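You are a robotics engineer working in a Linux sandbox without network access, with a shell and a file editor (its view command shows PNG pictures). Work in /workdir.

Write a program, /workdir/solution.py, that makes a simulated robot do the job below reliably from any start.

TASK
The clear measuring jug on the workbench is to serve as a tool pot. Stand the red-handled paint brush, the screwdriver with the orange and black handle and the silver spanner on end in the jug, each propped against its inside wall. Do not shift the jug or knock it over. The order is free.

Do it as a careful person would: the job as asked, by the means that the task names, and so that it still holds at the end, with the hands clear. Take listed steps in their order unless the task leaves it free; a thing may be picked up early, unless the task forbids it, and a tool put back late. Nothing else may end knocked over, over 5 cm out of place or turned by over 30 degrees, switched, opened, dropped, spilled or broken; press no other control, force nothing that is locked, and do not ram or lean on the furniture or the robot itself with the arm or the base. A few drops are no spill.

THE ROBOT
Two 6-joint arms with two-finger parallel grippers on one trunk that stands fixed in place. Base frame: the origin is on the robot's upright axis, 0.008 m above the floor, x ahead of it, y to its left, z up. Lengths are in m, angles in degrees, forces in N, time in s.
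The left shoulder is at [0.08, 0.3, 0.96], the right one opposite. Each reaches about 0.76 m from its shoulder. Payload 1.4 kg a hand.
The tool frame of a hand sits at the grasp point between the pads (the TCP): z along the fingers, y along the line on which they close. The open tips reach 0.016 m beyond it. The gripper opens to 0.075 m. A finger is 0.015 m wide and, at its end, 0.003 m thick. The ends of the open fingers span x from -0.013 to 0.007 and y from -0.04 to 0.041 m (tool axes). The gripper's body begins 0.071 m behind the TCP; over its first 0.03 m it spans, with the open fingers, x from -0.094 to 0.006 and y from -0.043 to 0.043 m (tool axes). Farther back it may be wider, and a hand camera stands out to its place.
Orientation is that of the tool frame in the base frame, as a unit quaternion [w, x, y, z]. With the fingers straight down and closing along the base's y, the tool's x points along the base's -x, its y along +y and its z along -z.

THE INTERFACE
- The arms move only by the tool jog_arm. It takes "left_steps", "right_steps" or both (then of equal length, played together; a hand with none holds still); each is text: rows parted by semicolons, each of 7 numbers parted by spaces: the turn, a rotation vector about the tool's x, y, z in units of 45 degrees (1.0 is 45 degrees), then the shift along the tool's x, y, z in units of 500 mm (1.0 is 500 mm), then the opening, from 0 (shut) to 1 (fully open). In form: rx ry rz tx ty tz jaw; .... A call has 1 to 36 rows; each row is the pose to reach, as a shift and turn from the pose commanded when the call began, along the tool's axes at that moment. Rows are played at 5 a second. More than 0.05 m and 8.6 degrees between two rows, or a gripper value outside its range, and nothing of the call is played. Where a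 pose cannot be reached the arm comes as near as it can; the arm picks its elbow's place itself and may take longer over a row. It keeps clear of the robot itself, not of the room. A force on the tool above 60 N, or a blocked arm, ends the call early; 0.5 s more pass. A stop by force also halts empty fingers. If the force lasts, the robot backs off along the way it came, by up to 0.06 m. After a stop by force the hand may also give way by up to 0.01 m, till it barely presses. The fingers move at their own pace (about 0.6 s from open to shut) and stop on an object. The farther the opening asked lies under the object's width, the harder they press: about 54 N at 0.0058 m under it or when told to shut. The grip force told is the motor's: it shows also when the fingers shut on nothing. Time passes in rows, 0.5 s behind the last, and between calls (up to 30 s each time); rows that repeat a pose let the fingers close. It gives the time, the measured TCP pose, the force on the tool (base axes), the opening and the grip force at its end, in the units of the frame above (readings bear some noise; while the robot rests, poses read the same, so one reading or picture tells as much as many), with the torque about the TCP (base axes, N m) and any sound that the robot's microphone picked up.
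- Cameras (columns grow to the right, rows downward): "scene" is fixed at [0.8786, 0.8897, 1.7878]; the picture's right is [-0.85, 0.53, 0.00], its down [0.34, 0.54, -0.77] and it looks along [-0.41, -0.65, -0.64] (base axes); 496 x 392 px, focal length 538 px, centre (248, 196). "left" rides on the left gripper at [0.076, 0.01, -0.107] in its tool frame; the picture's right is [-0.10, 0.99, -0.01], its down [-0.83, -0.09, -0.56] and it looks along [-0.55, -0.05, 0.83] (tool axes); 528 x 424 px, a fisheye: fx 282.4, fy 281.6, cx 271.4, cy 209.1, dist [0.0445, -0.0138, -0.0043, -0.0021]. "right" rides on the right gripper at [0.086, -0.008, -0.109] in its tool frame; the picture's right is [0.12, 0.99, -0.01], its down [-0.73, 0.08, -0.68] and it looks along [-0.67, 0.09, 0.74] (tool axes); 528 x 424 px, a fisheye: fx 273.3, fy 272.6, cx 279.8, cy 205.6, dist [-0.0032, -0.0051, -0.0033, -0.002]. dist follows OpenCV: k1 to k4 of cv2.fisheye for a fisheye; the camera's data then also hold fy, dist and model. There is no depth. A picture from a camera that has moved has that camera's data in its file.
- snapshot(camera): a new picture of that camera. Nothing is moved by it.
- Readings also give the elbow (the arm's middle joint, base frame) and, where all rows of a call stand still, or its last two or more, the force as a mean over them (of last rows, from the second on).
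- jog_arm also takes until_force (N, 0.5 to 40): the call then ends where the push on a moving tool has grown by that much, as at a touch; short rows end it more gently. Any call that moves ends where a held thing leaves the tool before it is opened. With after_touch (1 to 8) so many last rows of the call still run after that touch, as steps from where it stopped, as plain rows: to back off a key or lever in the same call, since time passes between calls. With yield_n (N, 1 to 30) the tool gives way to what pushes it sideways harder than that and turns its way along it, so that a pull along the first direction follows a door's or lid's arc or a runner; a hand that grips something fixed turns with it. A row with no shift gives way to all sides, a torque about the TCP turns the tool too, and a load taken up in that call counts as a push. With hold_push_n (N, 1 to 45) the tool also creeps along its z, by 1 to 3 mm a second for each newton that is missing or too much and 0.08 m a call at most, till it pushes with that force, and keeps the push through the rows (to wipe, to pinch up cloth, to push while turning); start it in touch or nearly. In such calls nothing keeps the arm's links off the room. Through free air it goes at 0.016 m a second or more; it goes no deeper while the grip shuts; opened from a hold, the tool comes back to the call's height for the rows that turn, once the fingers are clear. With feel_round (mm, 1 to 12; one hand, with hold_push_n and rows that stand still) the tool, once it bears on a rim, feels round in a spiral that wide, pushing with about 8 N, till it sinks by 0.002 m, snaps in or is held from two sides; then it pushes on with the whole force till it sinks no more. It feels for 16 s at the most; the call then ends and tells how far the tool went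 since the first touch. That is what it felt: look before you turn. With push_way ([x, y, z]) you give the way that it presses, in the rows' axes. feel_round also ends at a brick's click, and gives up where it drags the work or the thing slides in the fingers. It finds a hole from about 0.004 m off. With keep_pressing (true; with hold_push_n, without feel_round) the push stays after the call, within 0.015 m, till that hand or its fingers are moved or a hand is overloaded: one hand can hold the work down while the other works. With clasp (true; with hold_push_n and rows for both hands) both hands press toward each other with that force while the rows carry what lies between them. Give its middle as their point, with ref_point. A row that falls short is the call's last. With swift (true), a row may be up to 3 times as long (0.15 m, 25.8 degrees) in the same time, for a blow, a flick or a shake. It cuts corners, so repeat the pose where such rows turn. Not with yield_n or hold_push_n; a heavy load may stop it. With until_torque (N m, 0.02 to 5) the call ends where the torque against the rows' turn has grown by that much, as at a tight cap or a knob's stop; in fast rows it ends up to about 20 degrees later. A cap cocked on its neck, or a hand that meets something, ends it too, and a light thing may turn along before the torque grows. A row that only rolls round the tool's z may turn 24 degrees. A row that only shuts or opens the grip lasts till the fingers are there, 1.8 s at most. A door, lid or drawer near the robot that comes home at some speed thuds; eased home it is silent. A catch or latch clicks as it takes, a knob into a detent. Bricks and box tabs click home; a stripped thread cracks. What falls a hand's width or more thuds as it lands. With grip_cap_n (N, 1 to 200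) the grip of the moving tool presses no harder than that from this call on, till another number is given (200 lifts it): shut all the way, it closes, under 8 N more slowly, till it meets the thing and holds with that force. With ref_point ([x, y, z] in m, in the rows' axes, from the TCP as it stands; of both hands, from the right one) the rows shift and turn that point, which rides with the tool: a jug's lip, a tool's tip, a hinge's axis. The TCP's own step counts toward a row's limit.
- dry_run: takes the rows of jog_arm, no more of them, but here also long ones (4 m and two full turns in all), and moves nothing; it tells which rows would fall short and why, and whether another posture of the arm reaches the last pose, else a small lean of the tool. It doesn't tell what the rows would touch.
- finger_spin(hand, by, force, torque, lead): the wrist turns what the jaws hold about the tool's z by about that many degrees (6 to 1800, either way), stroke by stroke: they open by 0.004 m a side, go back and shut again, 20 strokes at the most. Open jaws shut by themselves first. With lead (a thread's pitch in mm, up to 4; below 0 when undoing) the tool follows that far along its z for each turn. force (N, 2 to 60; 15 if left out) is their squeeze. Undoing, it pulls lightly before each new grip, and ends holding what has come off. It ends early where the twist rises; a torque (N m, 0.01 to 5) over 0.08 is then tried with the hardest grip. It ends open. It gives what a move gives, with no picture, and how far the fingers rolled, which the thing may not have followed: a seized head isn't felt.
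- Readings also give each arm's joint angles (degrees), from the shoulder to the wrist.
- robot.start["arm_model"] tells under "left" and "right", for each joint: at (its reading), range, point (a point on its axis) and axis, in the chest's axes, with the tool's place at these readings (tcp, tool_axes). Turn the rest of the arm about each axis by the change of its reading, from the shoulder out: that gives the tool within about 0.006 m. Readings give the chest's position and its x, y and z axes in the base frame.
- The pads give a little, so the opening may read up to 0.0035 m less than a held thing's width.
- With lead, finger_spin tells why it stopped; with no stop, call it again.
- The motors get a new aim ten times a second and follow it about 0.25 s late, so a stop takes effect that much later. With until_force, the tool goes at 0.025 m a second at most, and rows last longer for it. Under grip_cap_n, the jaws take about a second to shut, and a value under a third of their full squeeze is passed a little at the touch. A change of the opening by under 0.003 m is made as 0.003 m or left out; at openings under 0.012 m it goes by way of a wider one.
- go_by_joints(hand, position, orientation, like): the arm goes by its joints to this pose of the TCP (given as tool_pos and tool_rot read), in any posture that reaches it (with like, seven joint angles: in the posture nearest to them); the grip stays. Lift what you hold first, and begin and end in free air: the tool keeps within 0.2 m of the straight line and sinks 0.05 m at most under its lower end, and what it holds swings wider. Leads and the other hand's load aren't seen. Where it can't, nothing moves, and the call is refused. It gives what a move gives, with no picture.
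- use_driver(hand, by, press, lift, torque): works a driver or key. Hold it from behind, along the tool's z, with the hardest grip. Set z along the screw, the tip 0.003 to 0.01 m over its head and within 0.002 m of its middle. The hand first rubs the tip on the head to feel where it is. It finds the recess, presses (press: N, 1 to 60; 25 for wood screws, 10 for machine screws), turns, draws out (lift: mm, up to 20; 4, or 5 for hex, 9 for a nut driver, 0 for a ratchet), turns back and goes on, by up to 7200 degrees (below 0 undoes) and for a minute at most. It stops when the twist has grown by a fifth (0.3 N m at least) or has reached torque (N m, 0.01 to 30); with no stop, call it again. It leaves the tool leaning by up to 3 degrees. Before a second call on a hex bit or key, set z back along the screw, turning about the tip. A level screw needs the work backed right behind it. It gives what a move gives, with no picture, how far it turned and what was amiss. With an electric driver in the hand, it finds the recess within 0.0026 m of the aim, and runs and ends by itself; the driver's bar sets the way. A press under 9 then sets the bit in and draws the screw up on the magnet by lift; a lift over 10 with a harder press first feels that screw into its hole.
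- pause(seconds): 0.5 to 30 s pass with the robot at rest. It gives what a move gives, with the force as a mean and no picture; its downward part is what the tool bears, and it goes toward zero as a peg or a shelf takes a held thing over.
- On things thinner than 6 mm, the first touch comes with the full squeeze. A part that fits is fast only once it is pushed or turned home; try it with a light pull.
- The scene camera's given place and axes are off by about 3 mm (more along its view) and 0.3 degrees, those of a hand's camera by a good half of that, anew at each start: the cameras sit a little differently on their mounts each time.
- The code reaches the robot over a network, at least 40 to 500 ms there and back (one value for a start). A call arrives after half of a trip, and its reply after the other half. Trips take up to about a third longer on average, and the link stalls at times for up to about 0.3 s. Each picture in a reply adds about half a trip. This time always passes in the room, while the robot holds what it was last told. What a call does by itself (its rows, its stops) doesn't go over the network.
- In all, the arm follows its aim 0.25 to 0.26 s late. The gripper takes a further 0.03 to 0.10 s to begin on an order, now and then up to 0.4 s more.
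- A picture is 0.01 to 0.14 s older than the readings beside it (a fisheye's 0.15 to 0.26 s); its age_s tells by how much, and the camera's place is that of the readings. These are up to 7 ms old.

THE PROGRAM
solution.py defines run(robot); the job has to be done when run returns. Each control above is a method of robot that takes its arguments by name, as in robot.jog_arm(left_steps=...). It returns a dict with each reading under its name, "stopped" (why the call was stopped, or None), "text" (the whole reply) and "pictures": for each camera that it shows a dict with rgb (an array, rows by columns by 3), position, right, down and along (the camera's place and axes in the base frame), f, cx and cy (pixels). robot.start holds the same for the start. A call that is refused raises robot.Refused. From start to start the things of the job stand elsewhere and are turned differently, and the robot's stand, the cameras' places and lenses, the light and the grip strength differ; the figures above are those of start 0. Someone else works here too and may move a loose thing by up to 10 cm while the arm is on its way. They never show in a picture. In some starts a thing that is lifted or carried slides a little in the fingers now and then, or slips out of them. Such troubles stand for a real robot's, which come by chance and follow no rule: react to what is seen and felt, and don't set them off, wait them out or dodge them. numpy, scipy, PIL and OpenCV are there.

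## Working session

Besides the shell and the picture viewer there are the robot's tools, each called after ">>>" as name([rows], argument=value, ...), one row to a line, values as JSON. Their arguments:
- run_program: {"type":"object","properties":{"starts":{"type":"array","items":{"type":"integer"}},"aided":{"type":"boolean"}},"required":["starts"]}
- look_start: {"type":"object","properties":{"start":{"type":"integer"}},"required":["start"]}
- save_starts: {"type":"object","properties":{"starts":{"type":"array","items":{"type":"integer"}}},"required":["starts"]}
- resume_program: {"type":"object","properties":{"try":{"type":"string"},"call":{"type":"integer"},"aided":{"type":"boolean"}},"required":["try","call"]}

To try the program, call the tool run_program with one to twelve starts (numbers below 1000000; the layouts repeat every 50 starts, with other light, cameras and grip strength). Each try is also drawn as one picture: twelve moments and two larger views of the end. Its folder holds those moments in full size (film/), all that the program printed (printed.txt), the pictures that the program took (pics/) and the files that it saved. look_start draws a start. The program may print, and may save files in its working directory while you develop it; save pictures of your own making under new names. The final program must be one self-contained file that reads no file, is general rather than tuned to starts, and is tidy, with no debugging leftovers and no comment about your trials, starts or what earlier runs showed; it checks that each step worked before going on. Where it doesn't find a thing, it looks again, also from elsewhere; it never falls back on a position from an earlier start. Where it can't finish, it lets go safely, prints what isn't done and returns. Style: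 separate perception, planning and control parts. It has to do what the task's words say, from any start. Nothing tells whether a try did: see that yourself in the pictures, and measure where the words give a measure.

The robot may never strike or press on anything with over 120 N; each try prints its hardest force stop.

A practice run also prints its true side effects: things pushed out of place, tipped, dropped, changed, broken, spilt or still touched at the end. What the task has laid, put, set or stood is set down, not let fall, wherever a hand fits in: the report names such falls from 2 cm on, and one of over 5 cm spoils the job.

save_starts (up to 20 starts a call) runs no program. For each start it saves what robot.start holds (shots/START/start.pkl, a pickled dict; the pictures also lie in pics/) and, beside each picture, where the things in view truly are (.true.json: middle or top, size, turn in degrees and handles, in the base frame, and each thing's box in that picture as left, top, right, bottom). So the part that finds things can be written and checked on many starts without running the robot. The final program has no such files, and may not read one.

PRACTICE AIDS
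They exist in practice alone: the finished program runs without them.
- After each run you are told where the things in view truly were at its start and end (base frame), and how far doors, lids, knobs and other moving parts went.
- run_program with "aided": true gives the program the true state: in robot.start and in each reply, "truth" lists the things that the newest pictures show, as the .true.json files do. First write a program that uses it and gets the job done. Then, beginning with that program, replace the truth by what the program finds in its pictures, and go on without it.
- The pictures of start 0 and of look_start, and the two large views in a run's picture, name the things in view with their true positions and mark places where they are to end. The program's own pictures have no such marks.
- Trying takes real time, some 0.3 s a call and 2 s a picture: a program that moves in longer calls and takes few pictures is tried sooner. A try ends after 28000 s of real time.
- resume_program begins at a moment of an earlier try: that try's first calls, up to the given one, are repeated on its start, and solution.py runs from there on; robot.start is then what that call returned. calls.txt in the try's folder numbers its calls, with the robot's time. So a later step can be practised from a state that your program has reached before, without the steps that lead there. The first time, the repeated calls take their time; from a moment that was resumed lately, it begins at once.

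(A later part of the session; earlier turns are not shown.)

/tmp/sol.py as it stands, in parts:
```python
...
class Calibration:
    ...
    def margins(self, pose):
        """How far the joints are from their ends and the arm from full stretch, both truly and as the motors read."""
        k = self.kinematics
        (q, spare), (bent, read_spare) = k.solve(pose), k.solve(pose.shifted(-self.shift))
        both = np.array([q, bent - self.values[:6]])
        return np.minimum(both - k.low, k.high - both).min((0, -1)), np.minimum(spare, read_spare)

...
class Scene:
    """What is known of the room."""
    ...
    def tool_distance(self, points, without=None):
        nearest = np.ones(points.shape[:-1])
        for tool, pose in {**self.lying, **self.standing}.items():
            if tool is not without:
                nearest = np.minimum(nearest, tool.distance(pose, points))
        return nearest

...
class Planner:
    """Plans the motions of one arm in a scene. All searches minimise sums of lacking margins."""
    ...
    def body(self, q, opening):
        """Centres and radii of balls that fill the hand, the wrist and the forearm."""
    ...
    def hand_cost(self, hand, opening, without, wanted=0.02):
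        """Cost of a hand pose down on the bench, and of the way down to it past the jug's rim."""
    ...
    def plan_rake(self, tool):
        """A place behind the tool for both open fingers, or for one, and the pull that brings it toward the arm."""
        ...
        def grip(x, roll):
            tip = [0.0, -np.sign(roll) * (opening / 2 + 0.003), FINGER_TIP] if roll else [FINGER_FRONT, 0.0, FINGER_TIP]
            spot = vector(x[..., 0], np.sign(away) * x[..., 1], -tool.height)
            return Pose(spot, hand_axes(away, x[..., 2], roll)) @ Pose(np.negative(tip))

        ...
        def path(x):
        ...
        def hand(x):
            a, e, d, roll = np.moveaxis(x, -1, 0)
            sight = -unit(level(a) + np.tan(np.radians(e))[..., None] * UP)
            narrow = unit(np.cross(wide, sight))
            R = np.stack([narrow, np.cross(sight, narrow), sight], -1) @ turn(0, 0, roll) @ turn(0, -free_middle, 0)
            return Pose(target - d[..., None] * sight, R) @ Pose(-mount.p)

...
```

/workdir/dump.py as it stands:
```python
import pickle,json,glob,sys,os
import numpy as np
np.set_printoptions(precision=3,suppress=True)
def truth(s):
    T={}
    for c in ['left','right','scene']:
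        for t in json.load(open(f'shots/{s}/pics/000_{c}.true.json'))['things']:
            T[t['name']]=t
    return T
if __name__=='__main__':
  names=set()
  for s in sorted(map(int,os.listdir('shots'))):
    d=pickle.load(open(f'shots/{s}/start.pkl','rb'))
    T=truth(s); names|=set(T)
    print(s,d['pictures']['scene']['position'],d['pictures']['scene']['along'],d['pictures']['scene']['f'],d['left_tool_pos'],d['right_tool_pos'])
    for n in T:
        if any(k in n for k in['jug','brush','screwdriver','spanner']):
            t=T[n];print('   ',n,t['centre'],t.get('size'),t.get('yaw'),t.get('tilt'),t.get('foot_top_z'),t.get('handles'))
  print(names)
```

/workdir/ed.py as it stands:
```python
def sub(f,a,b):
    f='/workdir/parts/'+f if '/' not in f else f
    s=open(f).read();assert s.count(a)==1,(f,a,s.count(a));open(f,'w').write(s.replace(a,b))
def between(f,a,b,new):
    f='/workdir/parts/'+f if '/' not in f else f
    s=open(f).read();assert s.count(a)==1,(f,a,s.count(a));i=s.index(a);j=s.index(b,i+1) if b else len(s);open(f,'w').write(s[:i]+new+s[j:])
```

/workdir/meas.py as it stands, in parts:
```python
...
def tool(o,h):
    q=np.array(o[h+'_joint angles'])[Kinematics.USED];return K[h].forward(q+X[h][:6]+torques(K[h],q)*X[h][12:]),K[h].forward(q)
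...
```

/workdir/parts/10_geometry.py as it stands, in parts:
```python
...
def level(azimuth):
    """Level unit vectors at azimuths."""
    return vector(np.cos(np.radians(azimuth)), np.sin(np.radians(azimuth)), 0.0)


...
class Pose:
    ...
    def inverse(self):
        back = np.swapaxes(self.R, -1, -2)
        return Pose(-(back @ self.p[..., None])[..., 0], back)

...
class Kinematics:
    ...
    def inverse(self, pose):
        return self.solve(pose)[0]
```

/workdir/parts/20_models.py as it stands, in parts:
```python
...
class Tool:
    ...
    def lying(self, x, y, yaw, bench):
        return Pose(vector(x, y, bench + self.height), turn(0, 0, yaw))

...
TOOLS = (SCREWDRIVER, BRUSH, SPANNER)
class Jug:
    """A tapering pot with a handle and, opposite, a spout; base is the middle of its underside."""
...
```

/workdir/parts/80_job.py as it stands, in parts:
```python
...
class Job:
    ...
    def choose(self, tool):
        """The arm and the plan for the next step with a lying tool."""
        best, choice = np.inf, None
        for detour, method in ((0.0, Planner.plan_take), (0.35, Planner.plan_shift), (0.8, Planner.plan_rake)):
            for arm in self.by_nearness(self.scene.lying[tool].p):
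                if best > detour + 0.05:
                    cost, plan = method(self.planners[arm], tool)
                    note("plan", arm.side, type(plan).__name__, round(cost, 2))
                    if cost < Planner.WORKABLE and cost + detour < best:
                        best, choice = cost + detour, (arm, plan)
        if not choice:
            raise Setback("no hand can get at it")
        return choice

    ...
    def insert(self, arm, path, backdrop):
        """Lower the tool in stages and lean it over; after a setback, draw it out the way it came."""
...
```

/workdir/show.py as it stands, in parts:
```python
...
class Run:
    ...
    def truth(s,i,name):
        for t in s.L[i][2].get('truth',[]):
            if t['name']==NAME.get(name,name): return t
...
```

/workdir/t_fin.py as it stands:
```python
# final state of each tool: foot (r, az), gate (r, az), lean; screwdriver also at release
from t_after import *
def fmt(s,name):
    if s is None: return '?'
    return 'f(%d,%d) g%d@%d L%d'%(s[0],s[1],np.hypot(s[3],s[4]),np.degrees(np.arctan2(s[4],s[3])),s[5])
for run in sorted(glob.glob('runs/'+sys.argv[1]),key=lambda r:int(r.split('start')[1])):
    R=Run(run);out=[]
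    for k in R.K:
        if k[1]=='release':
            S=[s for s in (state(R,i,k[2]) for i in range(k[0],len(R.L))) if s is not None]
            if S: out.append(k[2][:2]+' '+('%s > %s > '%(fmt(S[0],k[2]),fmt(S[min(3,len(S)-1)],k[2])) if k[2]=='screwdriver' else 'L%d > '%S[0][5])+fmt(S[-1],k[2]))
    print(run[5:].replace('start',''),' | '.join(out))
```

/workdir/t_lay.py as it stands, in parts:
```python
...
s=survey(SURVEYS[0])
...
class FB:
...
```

```bash
cd /workdir && cat > t_rk.py <<'EOF'
import sys;sys.argv=[0,sys.argv[1] if len(sys.argv)>1 else '0']
from t_lay import *
for n,name,xy in [(3,'paint brush',(.721,-.263)),(21,'spanner',(.677,.207)),(39,'paint brush',(.72,-.132)),(27,'paint brush',(.716,-.247)),(3,'paint brush',(.754,-.161)),(21,'spanner',(.719,.239)),(39,'paint brush',(.729,-.234))]:
    T=truth(n);j=T['measuring jug'];z=j['foot_top_z'][0]
    jug=Jug([*(np.array(j['centre'])-.014*level(j['yaw']))[:2],z],j['yaw']);tool=[t for t in TOOLS if t.name==name][0]
    sc=Scene(FB(z,.33),jug,{tool:tool.lying(*xy,T[NAME[name]]['yaw'],z)});pl=Planner(s.C['left' if xy[1]>0 else 'right'],sc)
    c,p=pl.plan_rake(tool);hand=sc.lying[tool]@p.grip;cen,rad=pl.body(pl.kinematics.inverse(hand),.07)
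    print(n,name,round(c,2),'tilt',np.degrees(np.arccos(-hand.R[2,2])).round(),'roll',abs(p.grip.R[2,1])>.05,'q',pl.kinematics.inverse(hand).round(),np.array(pl.calibration.margins(hand)),'bench',(np.min((cen[:,2]-rad)[rad>.01])-z).round(3),'tool',np.min(sc.tool_distance(cen)-rad).round(3),'pull',p.pull,'hc',pl.hand_cost(hand,.07,None,.008).round(2))
EOF
OMP_NUM_THREADS=1 python t_rk.py
```

```text
3 paint brush 1.47 tilt 56.0 roll True q [-0. 72. 36. 17. 87. 88.] [29.783  0.01 ] bench 0.022 tool -0.001 pull [-0.184 -0.01   0.   ] hc 1.28
21 spanner 1.14 tilt 41.0 roll True q [  6.  65.  39.  37. 102. 104.] [13.988  0.012] bench 0.038 tool 0.016 pull [-0.043 -0.009  0.   ] hc 0.03
39 paint brush 2.02 tilt 58.0 roll True q [ 17.  72.  36.  16.  76. -99.] [19.162  0.009] bench 0.02 tool -0.002 pull [-0.195 -0.127  0.   ] hc 1.79
27 paint brush 1.04 tilt 54.0 roll True q [ 3. 70. 38. 19. 98. 96.] [22.161  0.011] bench 0.025 tool 0.001 pull [-0.181  0.022  0.   ] hc 0.86
3 paint brush 4.59 tilt 61.0 roll True q [10. 70. 43.  6. 96. 93.] [24.667  0.017] bench 0.016 tool -0.008 pull [-0.217 -0.011  0.   ] hc 4.32
21 spanner 3.34 tilt 53.0 roll True q [  4.  64.  48.  16. 102. 100.] [18.407  0.023] bench 0.025 tool 0.008 pull [-0.173 -0.037  0.   ] hc 0.0
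39 paint brush 1.41 tilt 55.0 roll True q [   7.   70.   36.   21.   69. -106.] [12.391  0.01 ] bench 0.023 tool -0.0 pull [-0.124 -0.08   0.   ] hc 1.17
```

```bash
cd /workdir && cat > /tmp/e3.py <<'EOF'
import sys; sys.path.insert(0,'/workdir')
from ed import *
sub('80_job.py','''        for detour, method in ((0.0, Planner.plan_take), (0.35, Planner.plan_shift), (0.8, Planner.plan_rake)):
''','''        for method, detour, leeway in ((Planner.plan_take, 0.0, 1.0), (Planner.plan_shift, 0.35, 1.0),
                                       (Planner.plan_rake, 0.8, 2.0)):
''')
sub('80_job.py','if cost < Planner.WORKABLE and cost + detour < best:','if cost < leeway * Planner.WORKABLE and cost + detour < best:')
EOF
python /tmp/e3.py; ./build.sh; for d in runs/012_* runs/014_*; do echo -n "$d: "; grep "standing" $d/notes.txt | python -c "
import sys,re
print(' '.join('%s:%.2f'%(l.split()[2][:2],max(map(float,re.findall(r'\[([^\[]*)\]\s*$',l)[0].split()))) for l in sys.stdin))"; done
```

```text
1681 solution.py
runs/012_start14: sc:0.64 sc:0.50 pa:0.55 sc:0.40 pa:0.56 sp:0.17 sp:0.50
runs/012_start19: sc:0.77 sc:0.69 pa:0.65 sc:0.58 pa:0.64 sp:0.18 sp:0.42
runs/012_start2: sc:0.67 sc:0.39 pa:0.60 sc:0.28 pa:0.58 sp:0.22 sp:0.44
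runs/012_start27: sc:0.67 sc:0.47 pa:0.54 sc:0.36 pa:0.53 sp:0.21 sp:0.45
runs/012_start3: sc:0.63 sc:0.49 pa:0.59 sc:0.51 pa:0.58 sp:0.14 sp:0.45
runs/012_start33: sc:0.70 sc:0.45 pa:0.60 sc:0.32 pa:0.58 sp:0.18 sp:0.38
runs/012_start35: sc:0.74 sc:0.45 pa:0.65 sc:0.39 pa:0.65 sp:0.20 sp:0.52
runs/012_start5: sc:0.57 sc:0.44 pa:0.53 sc:0.38 pa:0.46 sp:0.21 sp:0.42
runs/014_start11: sc:0.64 sc:0.37 pa:0.56 sp:0.21 sp:0.21 sp:0.25
runs/014_start12: sc:0.71 sc:0.57 pa:0.61
runs/014_start15: sc:0.75 sc:0.43 pa:0.64 sp:0.25
runs/014_start16: sc:0.73 sc:0.45 pa:0.65 sc:0.41 pa:0.65 sp:0.23 sp:0.53
runs/014_start17: sc:0.74 sc:0.48 pa:0.65 sc:0.46 pa:0.58 sp:0.22 sp:0.33
runs/014_start18: sc:0.73 sc:0.47 pa:0.58 sc:0.46 pa:0.48 sp:0.17 sp:0.32
runs/014_start19: sc:0.76 sc:0.68 pa:0.61 sc:0.60 pa:0.61 sp:0.26
runs/014_start27: sc:0.58 sc:0.45 pa:0.63 sc:0.31 pa:0.56 sp:0.22 sp:0.54
```

>>> run_program(starts=[12,16,20,22,23,24,25,26], aided=true)

```text
start 12: the program ran to its end; ended at 317 s after 238 calls; force stops 0; side effects: none; picture: runs/015_start12/film.png
truly, at the start (base frame, m): paint brush middle [0.49, -0.21, 0.86], turned 120.0 degrees; measuring jug middle [0.474, 0.022, 0.924], turned -70.0 degrees; cross screwdriver middle [0.336, -0.23, 0.867], turned -102.0 degrees; spanner middle [0.472, 0.277, 0.855], turned -116.0 degrees; thick screw middle [0.597, 0.37, 0.854], turned -63.0 degrees; pine block middle [0.585, -0.424, 0.873], turned -66.0 degrees; thick screw middle [0.632, 0.243, 0.854], turned -31.0 degrees; steel plate middle [0.618, -0.184, 0.855], turned -149.0 degrees; thick screw middle [0.707, 0.284, 0.854], turned 19.0 degrees; right started screw middle [0.69, 0.457, 0.908], slid to 0.0 (shut 0.0, open 0.022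); bench battery charger middle [0.716, 0.143, 0.876], turned -88.0 degrees; sanding block middle [0.65, 0.037, 0.866], turned 4.0 degrees; wire brush middle [0.753, -0.335, 0.871], turned -83.0 degrees; middle started screw middle [0.697, 0.527, 0.908], slid to 0.0 (shut 0.0, open 0.022); driver chuck middle [0.748, 0.251, 1.041], turned to 0.0 degrees (shut 0.0, open 360.0); bench charger plug middle [0.724, -0.067, 0.858], turned -85.0 degrees
truly, at the end (base frame, m): paint brush middle [0.462, 0.001, 0.96], turned 76.0 degrees; measuring jug middle [0.474, 0.022, 0.924], turned -69.0 degrees; cross screwdriver middle [0.473, 0.035, 0.945], turned -179.0 degrees; spanner middle [0.449, 0.078, 0.94], turned -51.0 degrees; steel plate middle [0.618, -0.184, 0.855], turned -149.0 degrees; sanding block middle [0.65, 0.037, 0.866], turned 4.0 degrees; thick screw middle [0.632, 0.243, 0.854], turned -31.0 degrees; bench charger plug middle [0.724, -0.067, 0.858], turned -85.0 degrees; pine block middle [0.585, -0.424, 0.873], turned -66.0 degrees
truly, parts that move: right started screw slides from 0 (shut) to 22 (open) mm: 0 at the start, 0 to 0 on the way, 0 at the end; middle started screw slides from 0 (shut) to 22 (open) mm: 0 at the start, 0 to 0 on the way, 0 at the end; driver chuck turns from 0 (shut) to 360 (open) degrees: 0 at the start, 0 to 0 on the way, 0 at the end; driver trigger slides from 0 (shut) to 7 (open) mm: -0 at the start, -0 to -0 on the way, -0 at the end; left started screw slides from 0 (shut) to 22 (open) mm: 0 at the start, 0 to 0 on the way, 0 at the end; driver pack gauge button slides from 0 (shut) to 2 (open) mm: -0 at the start, -0 to -0 on the way, -0 at the end; bench grinder switch turns from -7 (shut) to 7 (open) degrees: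 -7 at the start, -7 to -7 on the way, -7 at the end; bench grinder wheels turns from 0 (shut) to 180 (open) degrees: 0 at the start, 0 to 0 on the way, 0 at the end
spanner: the left arm was stopped (stopped in row 8 (left hand): the held thing left the tool; the commanded pose is now the measured one)
spanner: the left arm was stopped (stopped in row 8 (left hand): the held thing left the tool; the commanded pose is now the measured one)
All three tools stand in the jug

start 16: the program ran to its end; ended at 440 s after 322 calls; force stops 0; side effects: none; picture: runs/015_start16/film.png
truly, at the start (base frame, m): paint brush middle [0.569, -0.286, 0.871], turned 61.0 degrees; measuring jug middle [0.474, 0.038, 0.935], turned 116.0 degrees; cross screwdriver middle [0.456, -0.175, 0.878], turned -110.0 degrees; spanner middle [0.48, 0.235, 0.866], turned -20.0 degrees; thick screw middle [0.618, 0.359, 0.866], turned -15.0 degrees; thick screw middle [0.646, 0.368, 0.866], turned -43.0 degrees; pine block middle [0.745, -0.316, 0.885], turned -81.0 degrees; steel plate middle [0.709, -0.129, 0.867], turned -85.0 degrees; middle workbench drawer middle [0.629, 0.335, 0.723], slid to 0.0 (shut 0.0, open 0.515); right workbench drawer middle [0.673, -0.126, 0.723], slid to 0.0 (shut 0.0, open 0.515); right started screw middle [0.627, 0.526, 0.919], slid to 0.0 (shut 0.0, open 0.022); bench battery charger middle [0.713, 0.223, 0.888], turned -77.0 degrees; sanding block middle [0.687, 0.105, 0.878], turned 5.0 degrees; middle started screw middle [0.62, 0.596, 0.919], slid to 0.0 (shut 0.0, open 0.022); driver chuck middle [0.707, 0.333, 1.053], turned to 0.0 degrees (shut 0.0, open 360.0); wire brush middle [0.839, -0.239, 0.883], turned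 -86.0 degrees
truly, at the end (base frame, m): paint brush middle [0.458, -0.004, 0.971], turned 55.0 degrees; measuring jug middle [0.473, 0.038, 0.935], turned 116.0 degrees; cross screwdriver middle [0.507, 0.023, 0.966], turned -174.0 degrees; spanner middle [0.467, 0.062, 0.951], turned -59.0 degrees; steel plate middle [0.709, -0.129, 0.867], turned -85.0 degrees; thick screw middle [0.573, 0.36, 0.866], turned 90.0 degrees; sanding block middle [0.687, 0.105, 0.878], turned 5.0 degrees; bench charger plug middle [0.734, 0.02, 0.87], turned -77.0 degrees
truly, parts that move: middle workbench drawer slides from 0 (shut) to 515 (open) mm: 0 at the start, 0 to 0 on the way, 0 at the end; right workbench drawer slides from 0 (shut) to 515 (open) mm: 0 at the start, 0 to 0 on the way, 0 at the end; right started screw slides from 0 (shut) to 22 (open) mm: 0 at the start, 0 to 0 on the way, 0 at the end; middle started screw slides from 0 (shut) to 22 (open) mm: 0 at the start, 0 to 0 on the way, 0 at the end; driver chuck turns from 0 (shut) to 360 (open) degrees: 0 at the start, 0 to 0 on the way, 0 at the end; driver trigger slides from 0 (shut) to 7 (open) mm: -0 at the start, -0 to -0 on the way, -0 at the end; left started screw slides from 0 (shut) to 22 (open) mm: 0 at the start, 0 to 0 on the way, 0 at the end; driver pack gauge button slides from 0 (shut) to 2 (open) mm: -0 at the start, -0 to -0 on the way, -0 at the end
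paint brush: the right arm was stopped (stopped in row 9 (right hand): the held thing left the tool; the commanded pose is now the measured one)
spanner: the left arm was stopped (stopped in row 6 (left hand): the held thing left the tool; the commanded pose is now the measured one)
spanner: the left arm was stopped (stopped in row 6 (left hand): the held thing left the tool; the commanded pose is now the measured one)
All three tools stand in the jug

start 20: the program ran to its end; ended at 357 s after 229 calls; force stops 0; side effects: none; picture: runs/015_start20/film.png
truly, at the start (base frame, m): paint brush middle [0.522, -0.152, 0.864], turned -96.0 degrees; measuring jug middle [0.457, 0.062, 0.928], turned -15.0 degrees; cross screwdriver middle [0.388, -0.261, 0.871], turned -99.0 degrees; spanner middle [0.435, 0.255, 0.86], turned -80.0 degrees; thick screw middle [0.537, 0.389, 0.859], turned -41.0 degrees; thick screw middle [0.564, 0.228, 0.859], turned 48.0 degrees; thick screw middle [0.627, 0.272, 0.859], turned -19.0 degrees; middle workbench drawer middle [0.595, 0.302, 0.716], slid to 0.0 (shut 0.0, open 0.515); right started screw middle [0.599, 0.492, 0.913], slid to 0.0 (shut 0.0, open 0.022); bench battery charger middle [0.675, 0.186, 0.881], turned -79.0 degrees; middle started screw middle [0.595, 0.562, 0.913], slid to 0.0 (shut 0.0, open 0.022); sanding block middle [0.644, 0.069, 0.871], turned 3.0 degrees; steel plate middle [0.629, -0.204, 0.86], turned -89.0 degrees; driver chuck middle [0.714, 0.307, 1.046], turned to 0.0 degrees (shut 0.0, open 360.0); pine block middle [0.665, -0.375, 0.878], turned -87.0 degrees; left started screw middle [0.591, 0.632, 0.913], slid to 0.0 (shut 0.0, open 0.022)
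truly, at the end (base frame, m): paint brush middle [0.42, 0.032, 0.967], turned 57.0 degrees; measuring jug middle [0.457, 0.062, 0.928], turned -15.0 degrees; cross screwdriver middle [0.467, 0.067, 0.96], turned -177.0 degrees; spanner middle [0.428, 0.1, 0.944], turned -46.0 degrees; thick screw middle [0.564, 0.228, 0.859], turned 48.0 degrees; steel plate middle [0.629, -0.204, 0.86], turned -89.0 degrees; bench charger plug middle [0.654, -0.005, 0.863], turned -88.0 degrees; sanding block middle [0.644, 0.069, 0.871], turned 3.0 degrees; thick screw middle [0.537, 0.389, 0.859], turned -41.0 degrees; thick screw middle [0.627, 0.272, 0.859], turned -19.0 degrees
truly, parts that move: middle workbench drawer slides from 0 (shut) to 515 (open) mm: 0 at the start, 0 to 0 on the way, 0 at the end; right started screw slides from 0 (shut) to 22 (open) mm: 0 at the start, 0 to 0 on the way, 0 at the end; middle started screw slides from 0 (shut) to 22 (open) mm: 0 at the start, 0 to 0 on the way, 0 at the end; driver chuck turns from 0 (shut) to 360 (open) degrees: 0 at the start, 0 to 0 on the way, 0 at the end; left started screw slides from 0 (shut) to 22 (open) mm: 0 at the start, 0 to 0 on the way, 0 at the end; driver trigger slides from 0 (shut) to 7 (open) mm: -0 at the start, -0 to -0 on the way, -0 at the end; right workbench drawer slides from 0 (shut) to 515 (open) mm: 0 at the start, 0 to 0 on the way, 0 at the end; driver pack gauge button slides from 0 (shut) to 2 (open) mm: -0 at the start, -0 to -0 on the way, -0 at the end
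All three tools stand in the jug

start 22: the program ran to its end; ended at 348 s after 260 calls; force stops 0; side effects: none; picture: runs/015_start22/film.png
truly, at the start (base frame, m): paint brush middle [0.587, -0.14, 0.873], turned 91.0 degrees; measuring jug middle [0.555, 0.097, 0.937], turned 5.0 degrees; cross screwdriver middle [0.488, -0.255, 0.88], turned -81.0 degrees; spanner middle [0.566, 0.334, 0.868], turned -6.0 degrees; thick screw middle [0.669, 0.377, 0.868], turned -65.0 degrees; pine block middle [0.68, -0.311, 0.886], turned -84.0 degrees; thick screw middle [0.701, 0.327, 0.868], turned 59.0 degrees; thick screw middle [0.716, 0.411, 0.868], turned -87.0 degrees; middle workbench drawer middle [0.695, 0.346, 0.724], slid to 0.0 (shut 0.0, open 0.515); bench battery charger middle [0.772, 0.229, 0.889], turned -80.0 degrees; steel plate middle [0.717, -0.094, 0.868], turned -83.0 degrees; right started screw middle [0.705, 0.536, 0.921], slid to 0.0 (shut 0.0, open 0.022); driver chuck middle [0.742, 0.368, 1.054], turned to 0.0 degrees (shut 0.0, open 360.0); sanding block middle [0.738, 0.112, 0.879], turned 2.0 degrees; right workbench drawer middle [0.709, -0.117, 0.724], slid to 0.0 (shut 0.0, open 0.515); middle started screw middle [0.703, 0.606, 0.921], slid to 0.0 (shut 0.0, open 0.022)
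truly, at the end (base frame, m): paint brush middle [0.518, 0.063, 0.975], turned 57.0 degrees; measuring jug middle [0.555, 0.097, 0.937], turned 5.0 degrees; cross screwdriver middle [0.564, 0.102, 0.968], turned -178.0 degrees; spanner middle [0.505, 0.101, 0.949], turned 33.0 degrees; steel plate middle [0.717, -0.094, 0.868], turned -83.0 degrees; pine block middle [0.68, -0.311, 0.886], turned -84.0 degrees; sanding block middle [0.738, 0.112, 0.879], turned 2.0 degrees; driver chuck middle [0.742, 0.368, 1.054], turned to 0.0 degrees (shut 0.0, open 360.0); thick screw middle [0.701, 0.327, 0.868], turned 59.0 degrees; thick screw middle [0.669, 0.377, 0.868], turned -65.0 degrees; bench charger plug middle [0.774, 0.059, 0.871], turned -86.0 degrees
truly, parts that move: middle workbench drawer slides from 0 (shut) to 515 (open) mm: 0 at the start, 0 to 0 on the way, 0 at the end; right started screw slides from 0 (shut) to 22 (open) mm: 0 at the start, 0 to 0 on the way, 0 at the end; driver chuck turns from 0 (shut) to 360 (open) degrees: 0 at the start, 0 to 0 on the way, 0 at the end; right workbench drawer slides from 0 (shut) to 515 (open) mm: 0 at the start, 0 to 0 on the way, 0 at the end; middle started screw slides from 0 (shut) to 22 (open) mm: 0 at the start, 0 to 0 on the way, 0 at the end; driver trigger slides from 0 (shut) to 7 (open) mm: -0 at the start, -0 to -0 on the way, -0 at the end; driver pack gauge button slides from 0 (shut) to 2 (open) mm: -0 at the start, -0 to -0 on the way, -0 at the end; bench grinder switch turns from -7 (shut) to 7 (open) degrees: -7 at the start, -7 to -7 on the way, -7 at the end
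spanner: the left arm was stopped (stopped in row 7 (left hand): the held thing left the tool; the commanded pose is now the measured one)
All three tools stand in the jug

start 23: the program ran to its end; ended at 383 s after 285 calls; force stops 0; side effects: none; picture: runs/015_start23/film.png
truly, at the start (base frame, m): paint brush middle [0.523, -0.364, 0.876], turned 115.0 degrees; measuring jug middle [0.566, -0.034, 0.94], turned -91.0 degrees; cross screwdriver middle [0.462, -0.202, 0.883], turned -8.0 degrees; spanner middle [0.512, 0.162, 0.872], turned -156.0 degrees; thick screw middle [0.64, 0.236, 0.871], turned -37.0 degrees; thick screw middle [0.72, 0.246, 0.871], turned -27.0 degrees; thick screw middle [0.708, 0.157, 0.871], turned 36.0 degrees; middle workbench drawer middle [0.698, 0.184, 0.728], slid to 0.0 (shut 0.0, open 0.515); pine block middle [0.651, -0.513, 0.89], turned -100.0 degrees; driver chuck middle [0.753, 0.237, 1.058], turned to 0.0 degrees (shut 0.0, open 360.0); left started screw middle [0.75, 0.51, 0.924], slid to 0.0 (shut 0.0, open 0.022); bench battery charger middle [0.757, 0.057, 0.893], turned -88.0 degrees; driver trigger middle [0.818, 0.219, 1.014], slid to -0.0 (shut 0.0, open 0.007); driver battery pack middle [0.836, 0.214, 0.888], turned 75.0 degrees
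truly, at the end (base frame, m): paint brush middle [0.542, -0.052, 0.979], turned 52.0 degrees; measuring jug middle [0.566, -0.034, 0.94], turned -91.0 degrees; cross screwdriver middle [0.591, -0.02, 0.971], turned -179.0 degrees; spanner middle [0.555, 0.02, 0.956], turned -66.0 degrees; steel plate middle [0.649, -0.258, 0.872], turned -144.0 degrees; sanding block middle [0.707, -0.054, 0.883], turned -6.0 degrees; thick screw middle [0.64, 0.236, 0.871], turned -37.0 degrees; thick screw middle [0.708, 0.157, 0.871], turned 36.0 degrees; bench charger plug middle [0.778, -0.121, 0.875], turned -74.0 degrees; driver chuck middle [0.753, 0.237, 1.058], turned to 0.0 degrees (shut 0.0, open 360.0); sponge middle [0.815, -0.212, 0.884]; bench battery charger middle [0.757, 0.057, 0.893], turned -88.0 degrees; pine block middle [0.651, -0.513, 0.89], turned -100.0 degrees
truly, parts that move: middle workbench drawer slides from 0 (shut) to 515 (open) mm: 0 at the start, 0 to 0 on the way, 0 at the end; driver chuck turns from 0 (shut) to 360 (open) degrees: 0 at the start, 0 to 0 on the way, 0 at the end; left started screw slides from 0 (shut) to 22 (open) mm: 0 at the start, 0 to 0 on the way, 0 at the end; driver trigger slides from 0 (shut) to 7 (open) mm: -0 at the start, -0 to -0 on the way, -0 at the end; right started screw slides from 0 (shut) to 22 (open) mm: 0 at the start, 0 to 0 on the way, 0 at the end; middle started screw slides from 0 (shut) to 22 (open) mm: 0 at the start, 0 to 0 on the way, 0 at the end; driver pack gauge button slides from 0 (shut) to 2 (open) mm: -0 at the start, -0 to -0 on the way, -0 at the end; right workbench drawer slides from 0 (shut) to 515 (open) mm: -0 at the start, -0 to -0 on the way, -0 at the end
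All three tools stand in the jug

start 24: the program ran to its end; ended at 356 s after 260 calls; force stops 0; side effects: none; picture: runs/015_start24/film.png
truly, at the start (base frame, m): paint brush middle [0.598, -0.244, 0.873], turned -90.0 degrees; measuring jug middle [0.439, 0.066, 0.937], turned 71.0 degrees; cross screwdriver middle [0.402, -0.253, 0.88], turned -60.0 degrees; spanner middle [0.498, 0.278, 0.868], turned 27.0 degrees; thick screw middle [0.586, 0.391, 0.867], turned -72.0 degrees; thick screw middle [0.63, 0.333, 0.867], turned -24.0 degrees; thick screw middle [0.651, 0.282, 0.867], turned 25.0 degrees; middle workbench drawer middle [0.624, 0.309, 0.724], slid to 0.0 (shut 0.0, open 0.515); right started screw middle [0.629, 0.5, 0.921], slid to 0.0 (shut 0.0, open 0.022); bench battery charger middle [0.704, 0.194, 0.889], turned -79.0 degrees; sanding block middle [0.652, 0.065, 0.879], turned 17.0 degrees; middle started screw middle [0.625, 0.57, 0.921], slid to 0.0 (shut 0.0, open 0.022); driver chuck middle [0.735, 0.363, 1.054], turned to 0.0 degrees (shut 0.0, open 360.0); pine block middle [0.69, -0.383, 0.886], turned -93.0 degrees; steel plate middle [0.687, -0.158, 0.868], turned -87.0 degrees; left started screw middle [0.62, 0.639, 0.921], slid to 0.0 (shut 0.0, open 0.022)
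truly, at the end (base frame, m): paint brush middle [0.422, 0.013, 0.971], turned 60.0 degrees; measuring jug middle [0.439, 0.066, 0.937], turned 71.0 degrees; cross screwdriver middle [0.46, 0.052, 0.968], turned 178.0 degrees; spanner middle [0.42, 0.053, 0.942], turned 68.0 degrees; sanding block middle [0.652, 0.065, 0.879], turned 17.0 degrees; steel plate middle [0.687, -0.158, 0.868], turned -87.0 degrees
truly, parts that move: middle workbench drawer slides from 0 (shut) to 515 (open) mm: 0 at the start, 0 to 0 on the way, 0 at the end; right started screw slides from 0 (shut) to 22 (open) mm: 0 at the start, 0 to 0 on the way, 0 at the end; middle started screw slides from 0 (shut) to 22 (open) mm: 0 at the start, 0 to 0 on the way, 0 at the end; driver chuck turns from 0 (shut) to 360 (open) degrees: 0 at the start, 0 to 0 on the way, 0 at the end; left started screw slides from 0 (shut) to 22 (open) mm: 0 at the start, 0 to 0 on the way, 0 at the end; right workbench drawer slides from 0 (shut) to 515 (open) mm: 0 at the start, 0 to 0 on the way, 0 at the end; driver trigger slides from 0 (shut) to 7 (open) mm: -0 at the start, -0 to -0 on the way, -0 at the end; driver pack gauge button slides from 0 (shut) to 2 (open) mm: -0 at the start, -0 to -0 on the way, -0 at the end
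screwdriver: the right arm was stopped (stopped in row 10 (right hand): the held thing left the tool; the commanded pose is now the measured one)
All three tools stand in the jug

start 25: the program ran to its end; ended at 618 s after 376 calls; force stops 0; side effects: none; picture: runs/015_start25/film.png
truly, at the start (base frame, m): paint brush middle [0.572, -0.26, 0.865], turned 88.0 degrees; measuring jug middle [0.478, 0.09, 0.929], turned -83.0 degrees; cross screwdriver middle [0.41, -0.192, 0.872], turned -117.0 degrees; spanner middle [0.441, 0.274, 0.86], turned -173.0 degrees; thick screw middle [0.605, 0.304, 0.86], turned 56.0 degrees; pine block middle [0.662, -0.341, 0.879], turned -105.0 degrees; bench battery charger middle [0.677, 0.231, 0.882], turned -76.0 degrees; right started screw middle [0.587, 0.533, 0.913], slid to 0.0 (shut 0.0, open 0.022); sanding block middle [0.651, 0.112, 0.872], turned 6.0 degrees; driver pack gauge button middle [0.714, 0.361, 0.889], slid to -0.0 (shut 0.0, open 0.002); driver chuck middle [0.668, 0.375, 1.047], turned to 0.0 degrees (shut 0.0, open 360.0); steel plate middle [0.675, -0.107, 0.861], turned -79.0 degrees; middle started screw middle [0.58, 0.602, 0.913], slid to 0.0 (shut 0.0, open 0.022); driver trigger middle [0.736, 0.375, 1.003], slid to -0.0 (shut 0.0, open 0.007); driver battery pack middle [0.755, 0.375, 0.877], turned 90.0 degrees; cordless driver middle [0.758, 0.375, 0.986], turned 90.0 degrees
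truly, at the end (base frame, m): paint brush middle [0.459, 0.07, 0.967], turned 55.0 degrees; measuring jug middle [0.478, 0.09, 0.929], turned -83.0 degrees; cross screwdriver middle [0.5, 0.106, 0.96], turned -174.0 degrees; spanner middle [0.452, 0.139, 0.946], turned -52.0 degrees; steel plate middle [0.675, -0.107, 0.861], turned -79.0 degrees; thick screw middle [0.605, 0.304, 0.86], turned 56.0 degrees; sanding block middle [0.651, 0.112, 0.872], turned 6.0 degrees; bench charger plug middle [0.7, 0.01, 0.864], turned -71.0 degrees; driver chuck middle [0.668, 0.375, 1.047], turned to 0.0 degrees (shut 0.0, open 360.0); thick screw middle [0.545, 0.437, 0.86], turned -85.0 degrees; bench battery charger middle [0.677, 0.231, 0.882], turned -76.0 degrees
truly, parts that move: right started screw slides from 0 (shut) to 22 (open) mm: 0 at the start, 0 to 0 on the way, 0 at the end; driver pack gauge button slides from 0 (shut) to 2 (open) mm: -0 at the start, -0 to -0 on the way, -0 at the end; driver chuck turns from 0 (shut) to 360 (open) degrees: 0 at the start, 0 to 0 on the way, 0 at the end; middle started screw slides from 0 (shut) to 22 (open) mm: 0 at the start, 0 to 0 on the way, 0 at the end; driver trigger slides from 0 (shut) to 7 (open) mm: -0 at the start, -0 to -0 on the way, -0 at the end; middle workbench drawer slides from 0 (shut) to 515 (open) mm: 0 at the start, 0 to 0 on the way, 0 at the end; right workbench drawer slides from 0 (shut) to 515 (open) mm: 0 at the start, 0 to 0 on the way, 0 at the end; bench grinder switch turns from -7 (shut) to 7 (open) degrees: -7 at the start, -7 to -7 on the way, -7 at the end
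paint brush: the right arm was stopped (stopped in row 10 (right hand): the held thing left the tool; the commanded pose is now the measured one)
spanner: it does not show in the jug
spanner: it was not found
spanner: it was not found
spanner: it was not found
spanner: it was not found
spanner: it was not found
Not standing in the jug: spanner

start 26: the program ran to its end; ended at 284 s after 199 calls; force stops 0; side effects: none; picture: runs/015_start26/film.png
truly, at the start (base frame, m): paint brush middle [0.608, -0.123, 0.859], turned 86.0 degrees; measuring jug middle [0.5, 0.135, 0.923], turned -89.0 degrees; cross screwdriver middle [0.465, -0.171, 0.866], turned -77.0 degrees; spanner middle [0.51, 0.448, 0.854], turned -31.0 degrees; thick screw middle [0.581, 0.464, 0.853], turned -22.0 degrees; sanding block middle [0.652, 0.222, 0.865], turned -10.0 degrees; thick screw middle [0.692, 0.412, 0.853], turned 19.0 degrees; pine block middle [0.717, -0.241, 0.872], turned -105.0 degrees; bench battery charger middle [0.723, 0.336, 0.875], turned -76.0 degrees; middle workbench drawer middle [0.638, 0.447, 0.71], slid to 0.0 (shut 0.0, open 0.515); thick screw middle [0.654, 0.512, 0.853], turned -47.0 degrees; bench charger plug middle [0.713, 0.134, 0.857], turned -82.0 degrees; driver chuck middle [0.73, 0.477, 1.04], turned to 0.0 degrees (shut 0.0, open 360.0); right started screw middle [0.634, 0.638, 0.907], slid to 0.0 (shut 0.0, open 0.022); steel plate middle [0.725, -0.033, 0.854], turned -86.0 degrees; right workbench drawer middle [0.687, -0.013, 0.71], slid to 0.0 (shut 0.0, open 0.515)
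truly, at the end (base frame, m): paint brush middle [0.482, 0.114, 0.961], turned 61.0 degrees; measuring jug middle [0.5, 0.135, 0.923], turned -90.0 degrees; cross screwdriver middle [0.526, 0.148, 0.953], turned 176.0 degrees; spanner middle [0.476, 0.182, 0.939], turned -31.0 degrees; sanding block middle [0.652, 0.222, 0.865], turned -10.0 degrees; steel plate middle [0.725, -0.033, 0.854], turned -86.0 degrees; bench charger plug middle [0.713, 0.134, 0.857], turned -82.0 degrees; thick screw middle [0.581, 0.464, 0.853], turned -22.0 degrees
truly, parts that move: middle workbench drawer slides from 0 (shut) to 515 (open) mm: 0 at the start, 0 to 0 on the way, 0 at the end; driver chuck turns from 0 (shut) to 360 (open) degrees: 0 at the start, 0 to 0 on the way, 0 at the end; right started screw slides from 0 (shut) to 22 (open) mm: 0 at the start, 0 to 0 on the way, 0 at the end; right workbench drawer slides from 0 (shut) to 515 (open) mm: 0 at the start, 0 to 0 on the way, 0 at the end; driver trigger slides from 0 (shut) to 7 (open) mm: -0 at the start, -0 to -0 on the way, -0 at the end; driver pack gauge button slides from 0 (shut) to 2 (open) mm: -0 at the start, -0 to -0 on the way, -0 at the end; bench grinder switch turns from -7 (shut) to 7 (open) degrees: -7 at the start, -7 to -7 on the way, -7 at the end; bench grinder wheels turns from 0 (shut) to 180 (open) degrees: 0 at the start, 0 to 0 on the way, 0 at the end
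All three tools stand in the jug
```

```bash
cd /workdir && export OMP_NUM_THREADS=1; python t_fin.py '015_*'; python tl.py '015_*' 'SETBACK' | cut -c1-130; python ends.py '015_*'; cat ends.py t_after.py
```

```text
015_12 sc f(-5,-7) g33@1 L16 > f(-51,-5) g37@1 L33 > f(-50,-2) g36@1 L32 | pa L10 > f(2,4) g48@-102 L21 | sp L9 > f(-6,25) g62@118 L15
015_16 sc f(-1,-6) g34@3 L15 > f(-1,-5) g40@0 L16 > f(-1,-8) g40@0 L16 | pa L13 > f(1,1) g49@-125 L20 | sp L15 > f(1,14) g56@111 L18
015_20 sc f(-8,0) g31@3 L16 > f(-8,-1) g38@6 L19 > f(-11,-2) g38@4 L20 | pa L12 > f(-6,-10) g50@-125 L16 | sp L15 > f(3,16) g54@120 L18
015_22 sc f(-11,5) g34@16 L18 > f(-8,5) g37@15 L18 > f(-9,4) g37@10 L18 | pa L13 > f(-8,-6) g50@-123 L16 | sp L12 > f(-7,24) g58@-171 L23
015_23 sc f(-8,-1) g36@3 L18 > f(-7,-1) g39@2 L19 > f(-9,-2) g40@1 L19 | pa L11 > f(-7,-10) g49@-127 L15 | sp L15 > f(-1,16) g60@108 L18
015_24 sc f(-6,-2) g33@1 L16 > f(-5,-1) g38@-1 L17 > f(-5,-1) g38@-1 L17 | pa L13 > f(8,-2) g57@-110 L23 | sp L12 > f(3,44) g51@-127 L33
015_25 sc f(-9,-3) g32@5 L17 > f(-11,-2) g39@5 L20 > f(-11,-2) g39@5 L20 | pa L13 > f(2,-8) g49@-119 L17 | sp L15 > f(-10,17) g58@125 L15
015_26 sc f(-7,2) g31@9 L15 > f(-5,1) g39@5 L18 > f(-5,-1) g39@-1 L17 | pa L14 > f(-2,-7) g49@-117 L17 | sp L12 > f(-5,21) g55@132 L15
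== runs/015_start12
98 release screwdriver foot over floor -7, centre err [4. 5. 1.]
143 release paint brush foot over floor -3, centre err [2. 2. 3.]
165 SETBACK spanner the left arm was stopped (stopped in row 8 (left hand): the held thing left the tool; the commanded pose is no
187 SETBACK spanner the left arm was stopped (stopped in row 8 (left hand): the held thing left the tool; the commanded pose is no
233 release spanner foot over floor -3, centre err [-0. -1. -1.]
== runs/015_start16
126 release screwdriver foot over floor -7, centre err [5. 5. 3.]
148 SETBACK paint brush the right arm was stopped (stopped in row 9 (right hand): the held thing left the tool; the commanded pose
194 release paint brush foot over floor -4, centre err [3. 1. 4.]
250 SETBACK spanner the left arm was stopped (stopped in row 6 (left hand): the held thing left the tool; the commanded pose is no
271 SETBACK spanner the left arm was stopped (stopped in row 6 (left hand): the held thing left the tool; the commanded pose is no
317 release spanner foot over floor -4, centre err [4. 3. 1.]
== runs/015_start20
94 release screwdriver foot over floor -5, centre err [ 7. -2.  2.]
180 release paint brush foot over floor -4, centre err [ 4. -1.  5.]
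224 release spanner foot over floor -4, centre err [ 1. -2.  5.]
== runs/015_start22
103 release screwdriver foot over floor -6, centre err [ 5. -5.  4.]
150 release paint brush foot over floor 0, centre err [ 3. -0.  3.]
205 SETBACK spanner the left arm was stopped (stopped in row 7 (left hand): the held thing left the tool; the commanded pose is no
255 release spanner foot over floor -3, centre err [ 4. -1.  2.]
== runs/015_start23
122 release screwdriver foot over floor -6, centre err [6. 2. 1.]
207 release paint brush foot over floor -4, centre err [1. 1. 3.]
280 release spanner foot over floor -4, centre err [ 3. -0. -1.]
== runs/015_start24
67 SETBACK screwdriver the right arm was stopped (stopped in row 10 (right hand): the held thing left the tool; the commanded pose
117 release screwdriver foot over floor -7, centre err [ 4. -0.  1.]
176 release paint brush foot over floor -4, centre err [ 3. -3.  3.]
255 release spanner foot over floor -4, centre err [ 4. -3.  1.]
== runs/015_start25
94 release screwdriver foot over floor -7, centre err [ 6.  3. -0.]
124 SETBACK paint brush the right arm was stopped (stopped in row 10 (right hand): the held thing left the tool; the commanded pos
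179 release paint brush foot over floor -4, centre err [2. 1. 3.]
227 release spanner foot over floor -4, centre err [ 4.  1. -0.]
232 SETBACK spanner it does not show in the jug
264 SETBACK spanner it was not found
292 SETBACK spanner it was not found
320 SETBACK spanner it was not found
348 SETBACK spanner it was not found
376 SETBACK spanner it was not found
== runs/015_start26
94 release screwdriver foot over floor -7, centre err [8. 2. 2.]
146 release paint brush foot over floor -4, centre err [ 4. -0.  4.]
194 release spanner foot over floor -4, centre err [ 7. -0.  1.]
# ends.py glob: last two pictures of each run, cropped round the jug, upright
from show import *
ims=[]
for run in sorted(glob.glob('runs/'+sys.argv[1]),key=lambda r:int(r.split('start')[1])):
    R=Run(run)
    for side in HANDS:
        v=R.view([i for i,l in enumerate(R.L) if l[0]=='snapshot' and l[1]['camera']==side][-1]);v.free[:]=1
        c=R.jug.base+.11*UP;s=unit(c-v.pose.p);r=unit(np.cross(s,UP));d=np.cross(s,r)
        x,y=np.meshgrid(np.linspace(-.11,.11,310),np.linspace(-.14,.12,366))
        im=v.sample(v.rgb.astype(np.float32),c+x[...,None]*r+y[...,None]*d)[0];im=np.clip(im*130/im.mean(),0,255).astype(np.uint8).copy()
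        cv2.putText(im,run[9:]+side[0],(5,20),0,.7,(255,255,0),2);ims.append(im)
mont(ims,'pics/a.png',6,1.)
from tl import *
def state(R,i,name):
    t=R.truth(i,name);j=R.truth(i,'measuring jug')
    if not(t and j): return None
    ax=np.array(j['centre'])-.014*level(j['yaw']);ax[2]=j['foot_top_z'][0]
    d=level(t['yaw'])*np.cos(np.radians(t['tilt']))-UP*np.sin(np.radians(t['tilt']));c=np.array(t['centre'])-ax
    if name!='spanner': d=unit(np.subtract(t['centre'],t['handles'][0]))
    else:
        s=np.clip((c[2]-.007)/.085,0,1);d=level(t['yaw'])*np.sqrt(1-s*s)-s*UP
    f=c+TOOL[name].foot*d;g=c+d*(.145-c[2])/d[2]
    return np.r_[f*1000,g[:2]*1000,np.degrees(np.arccos(-d[2]))].round()
if __name__=='__main__':
  for run in sorted(glob.glob('runs/'+sys.argv[1]),key=lambda r:int(r.split('start')[1])):
    R=Run(run);print(run)
    for k in R.K:
        if k[1]=='release' and k[2]!='spanner':
            P=Pose(k[3],k[4]);print(' ',k[2][:5],'believed',((P.apply([TOOL[k[2]].foot,0,0])-R.jug.base)*1000).round(),end=' ');last=None
            for i in range(k[0],len(R.L)):
                s=state(R,i,k[2])
                if s is not None and(last is None or np.abs(s-last).max()>6): print('+%d'%(i-k[0]),' '.join('%d'%v for v in s),end=' | ');last=s
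            print()
```

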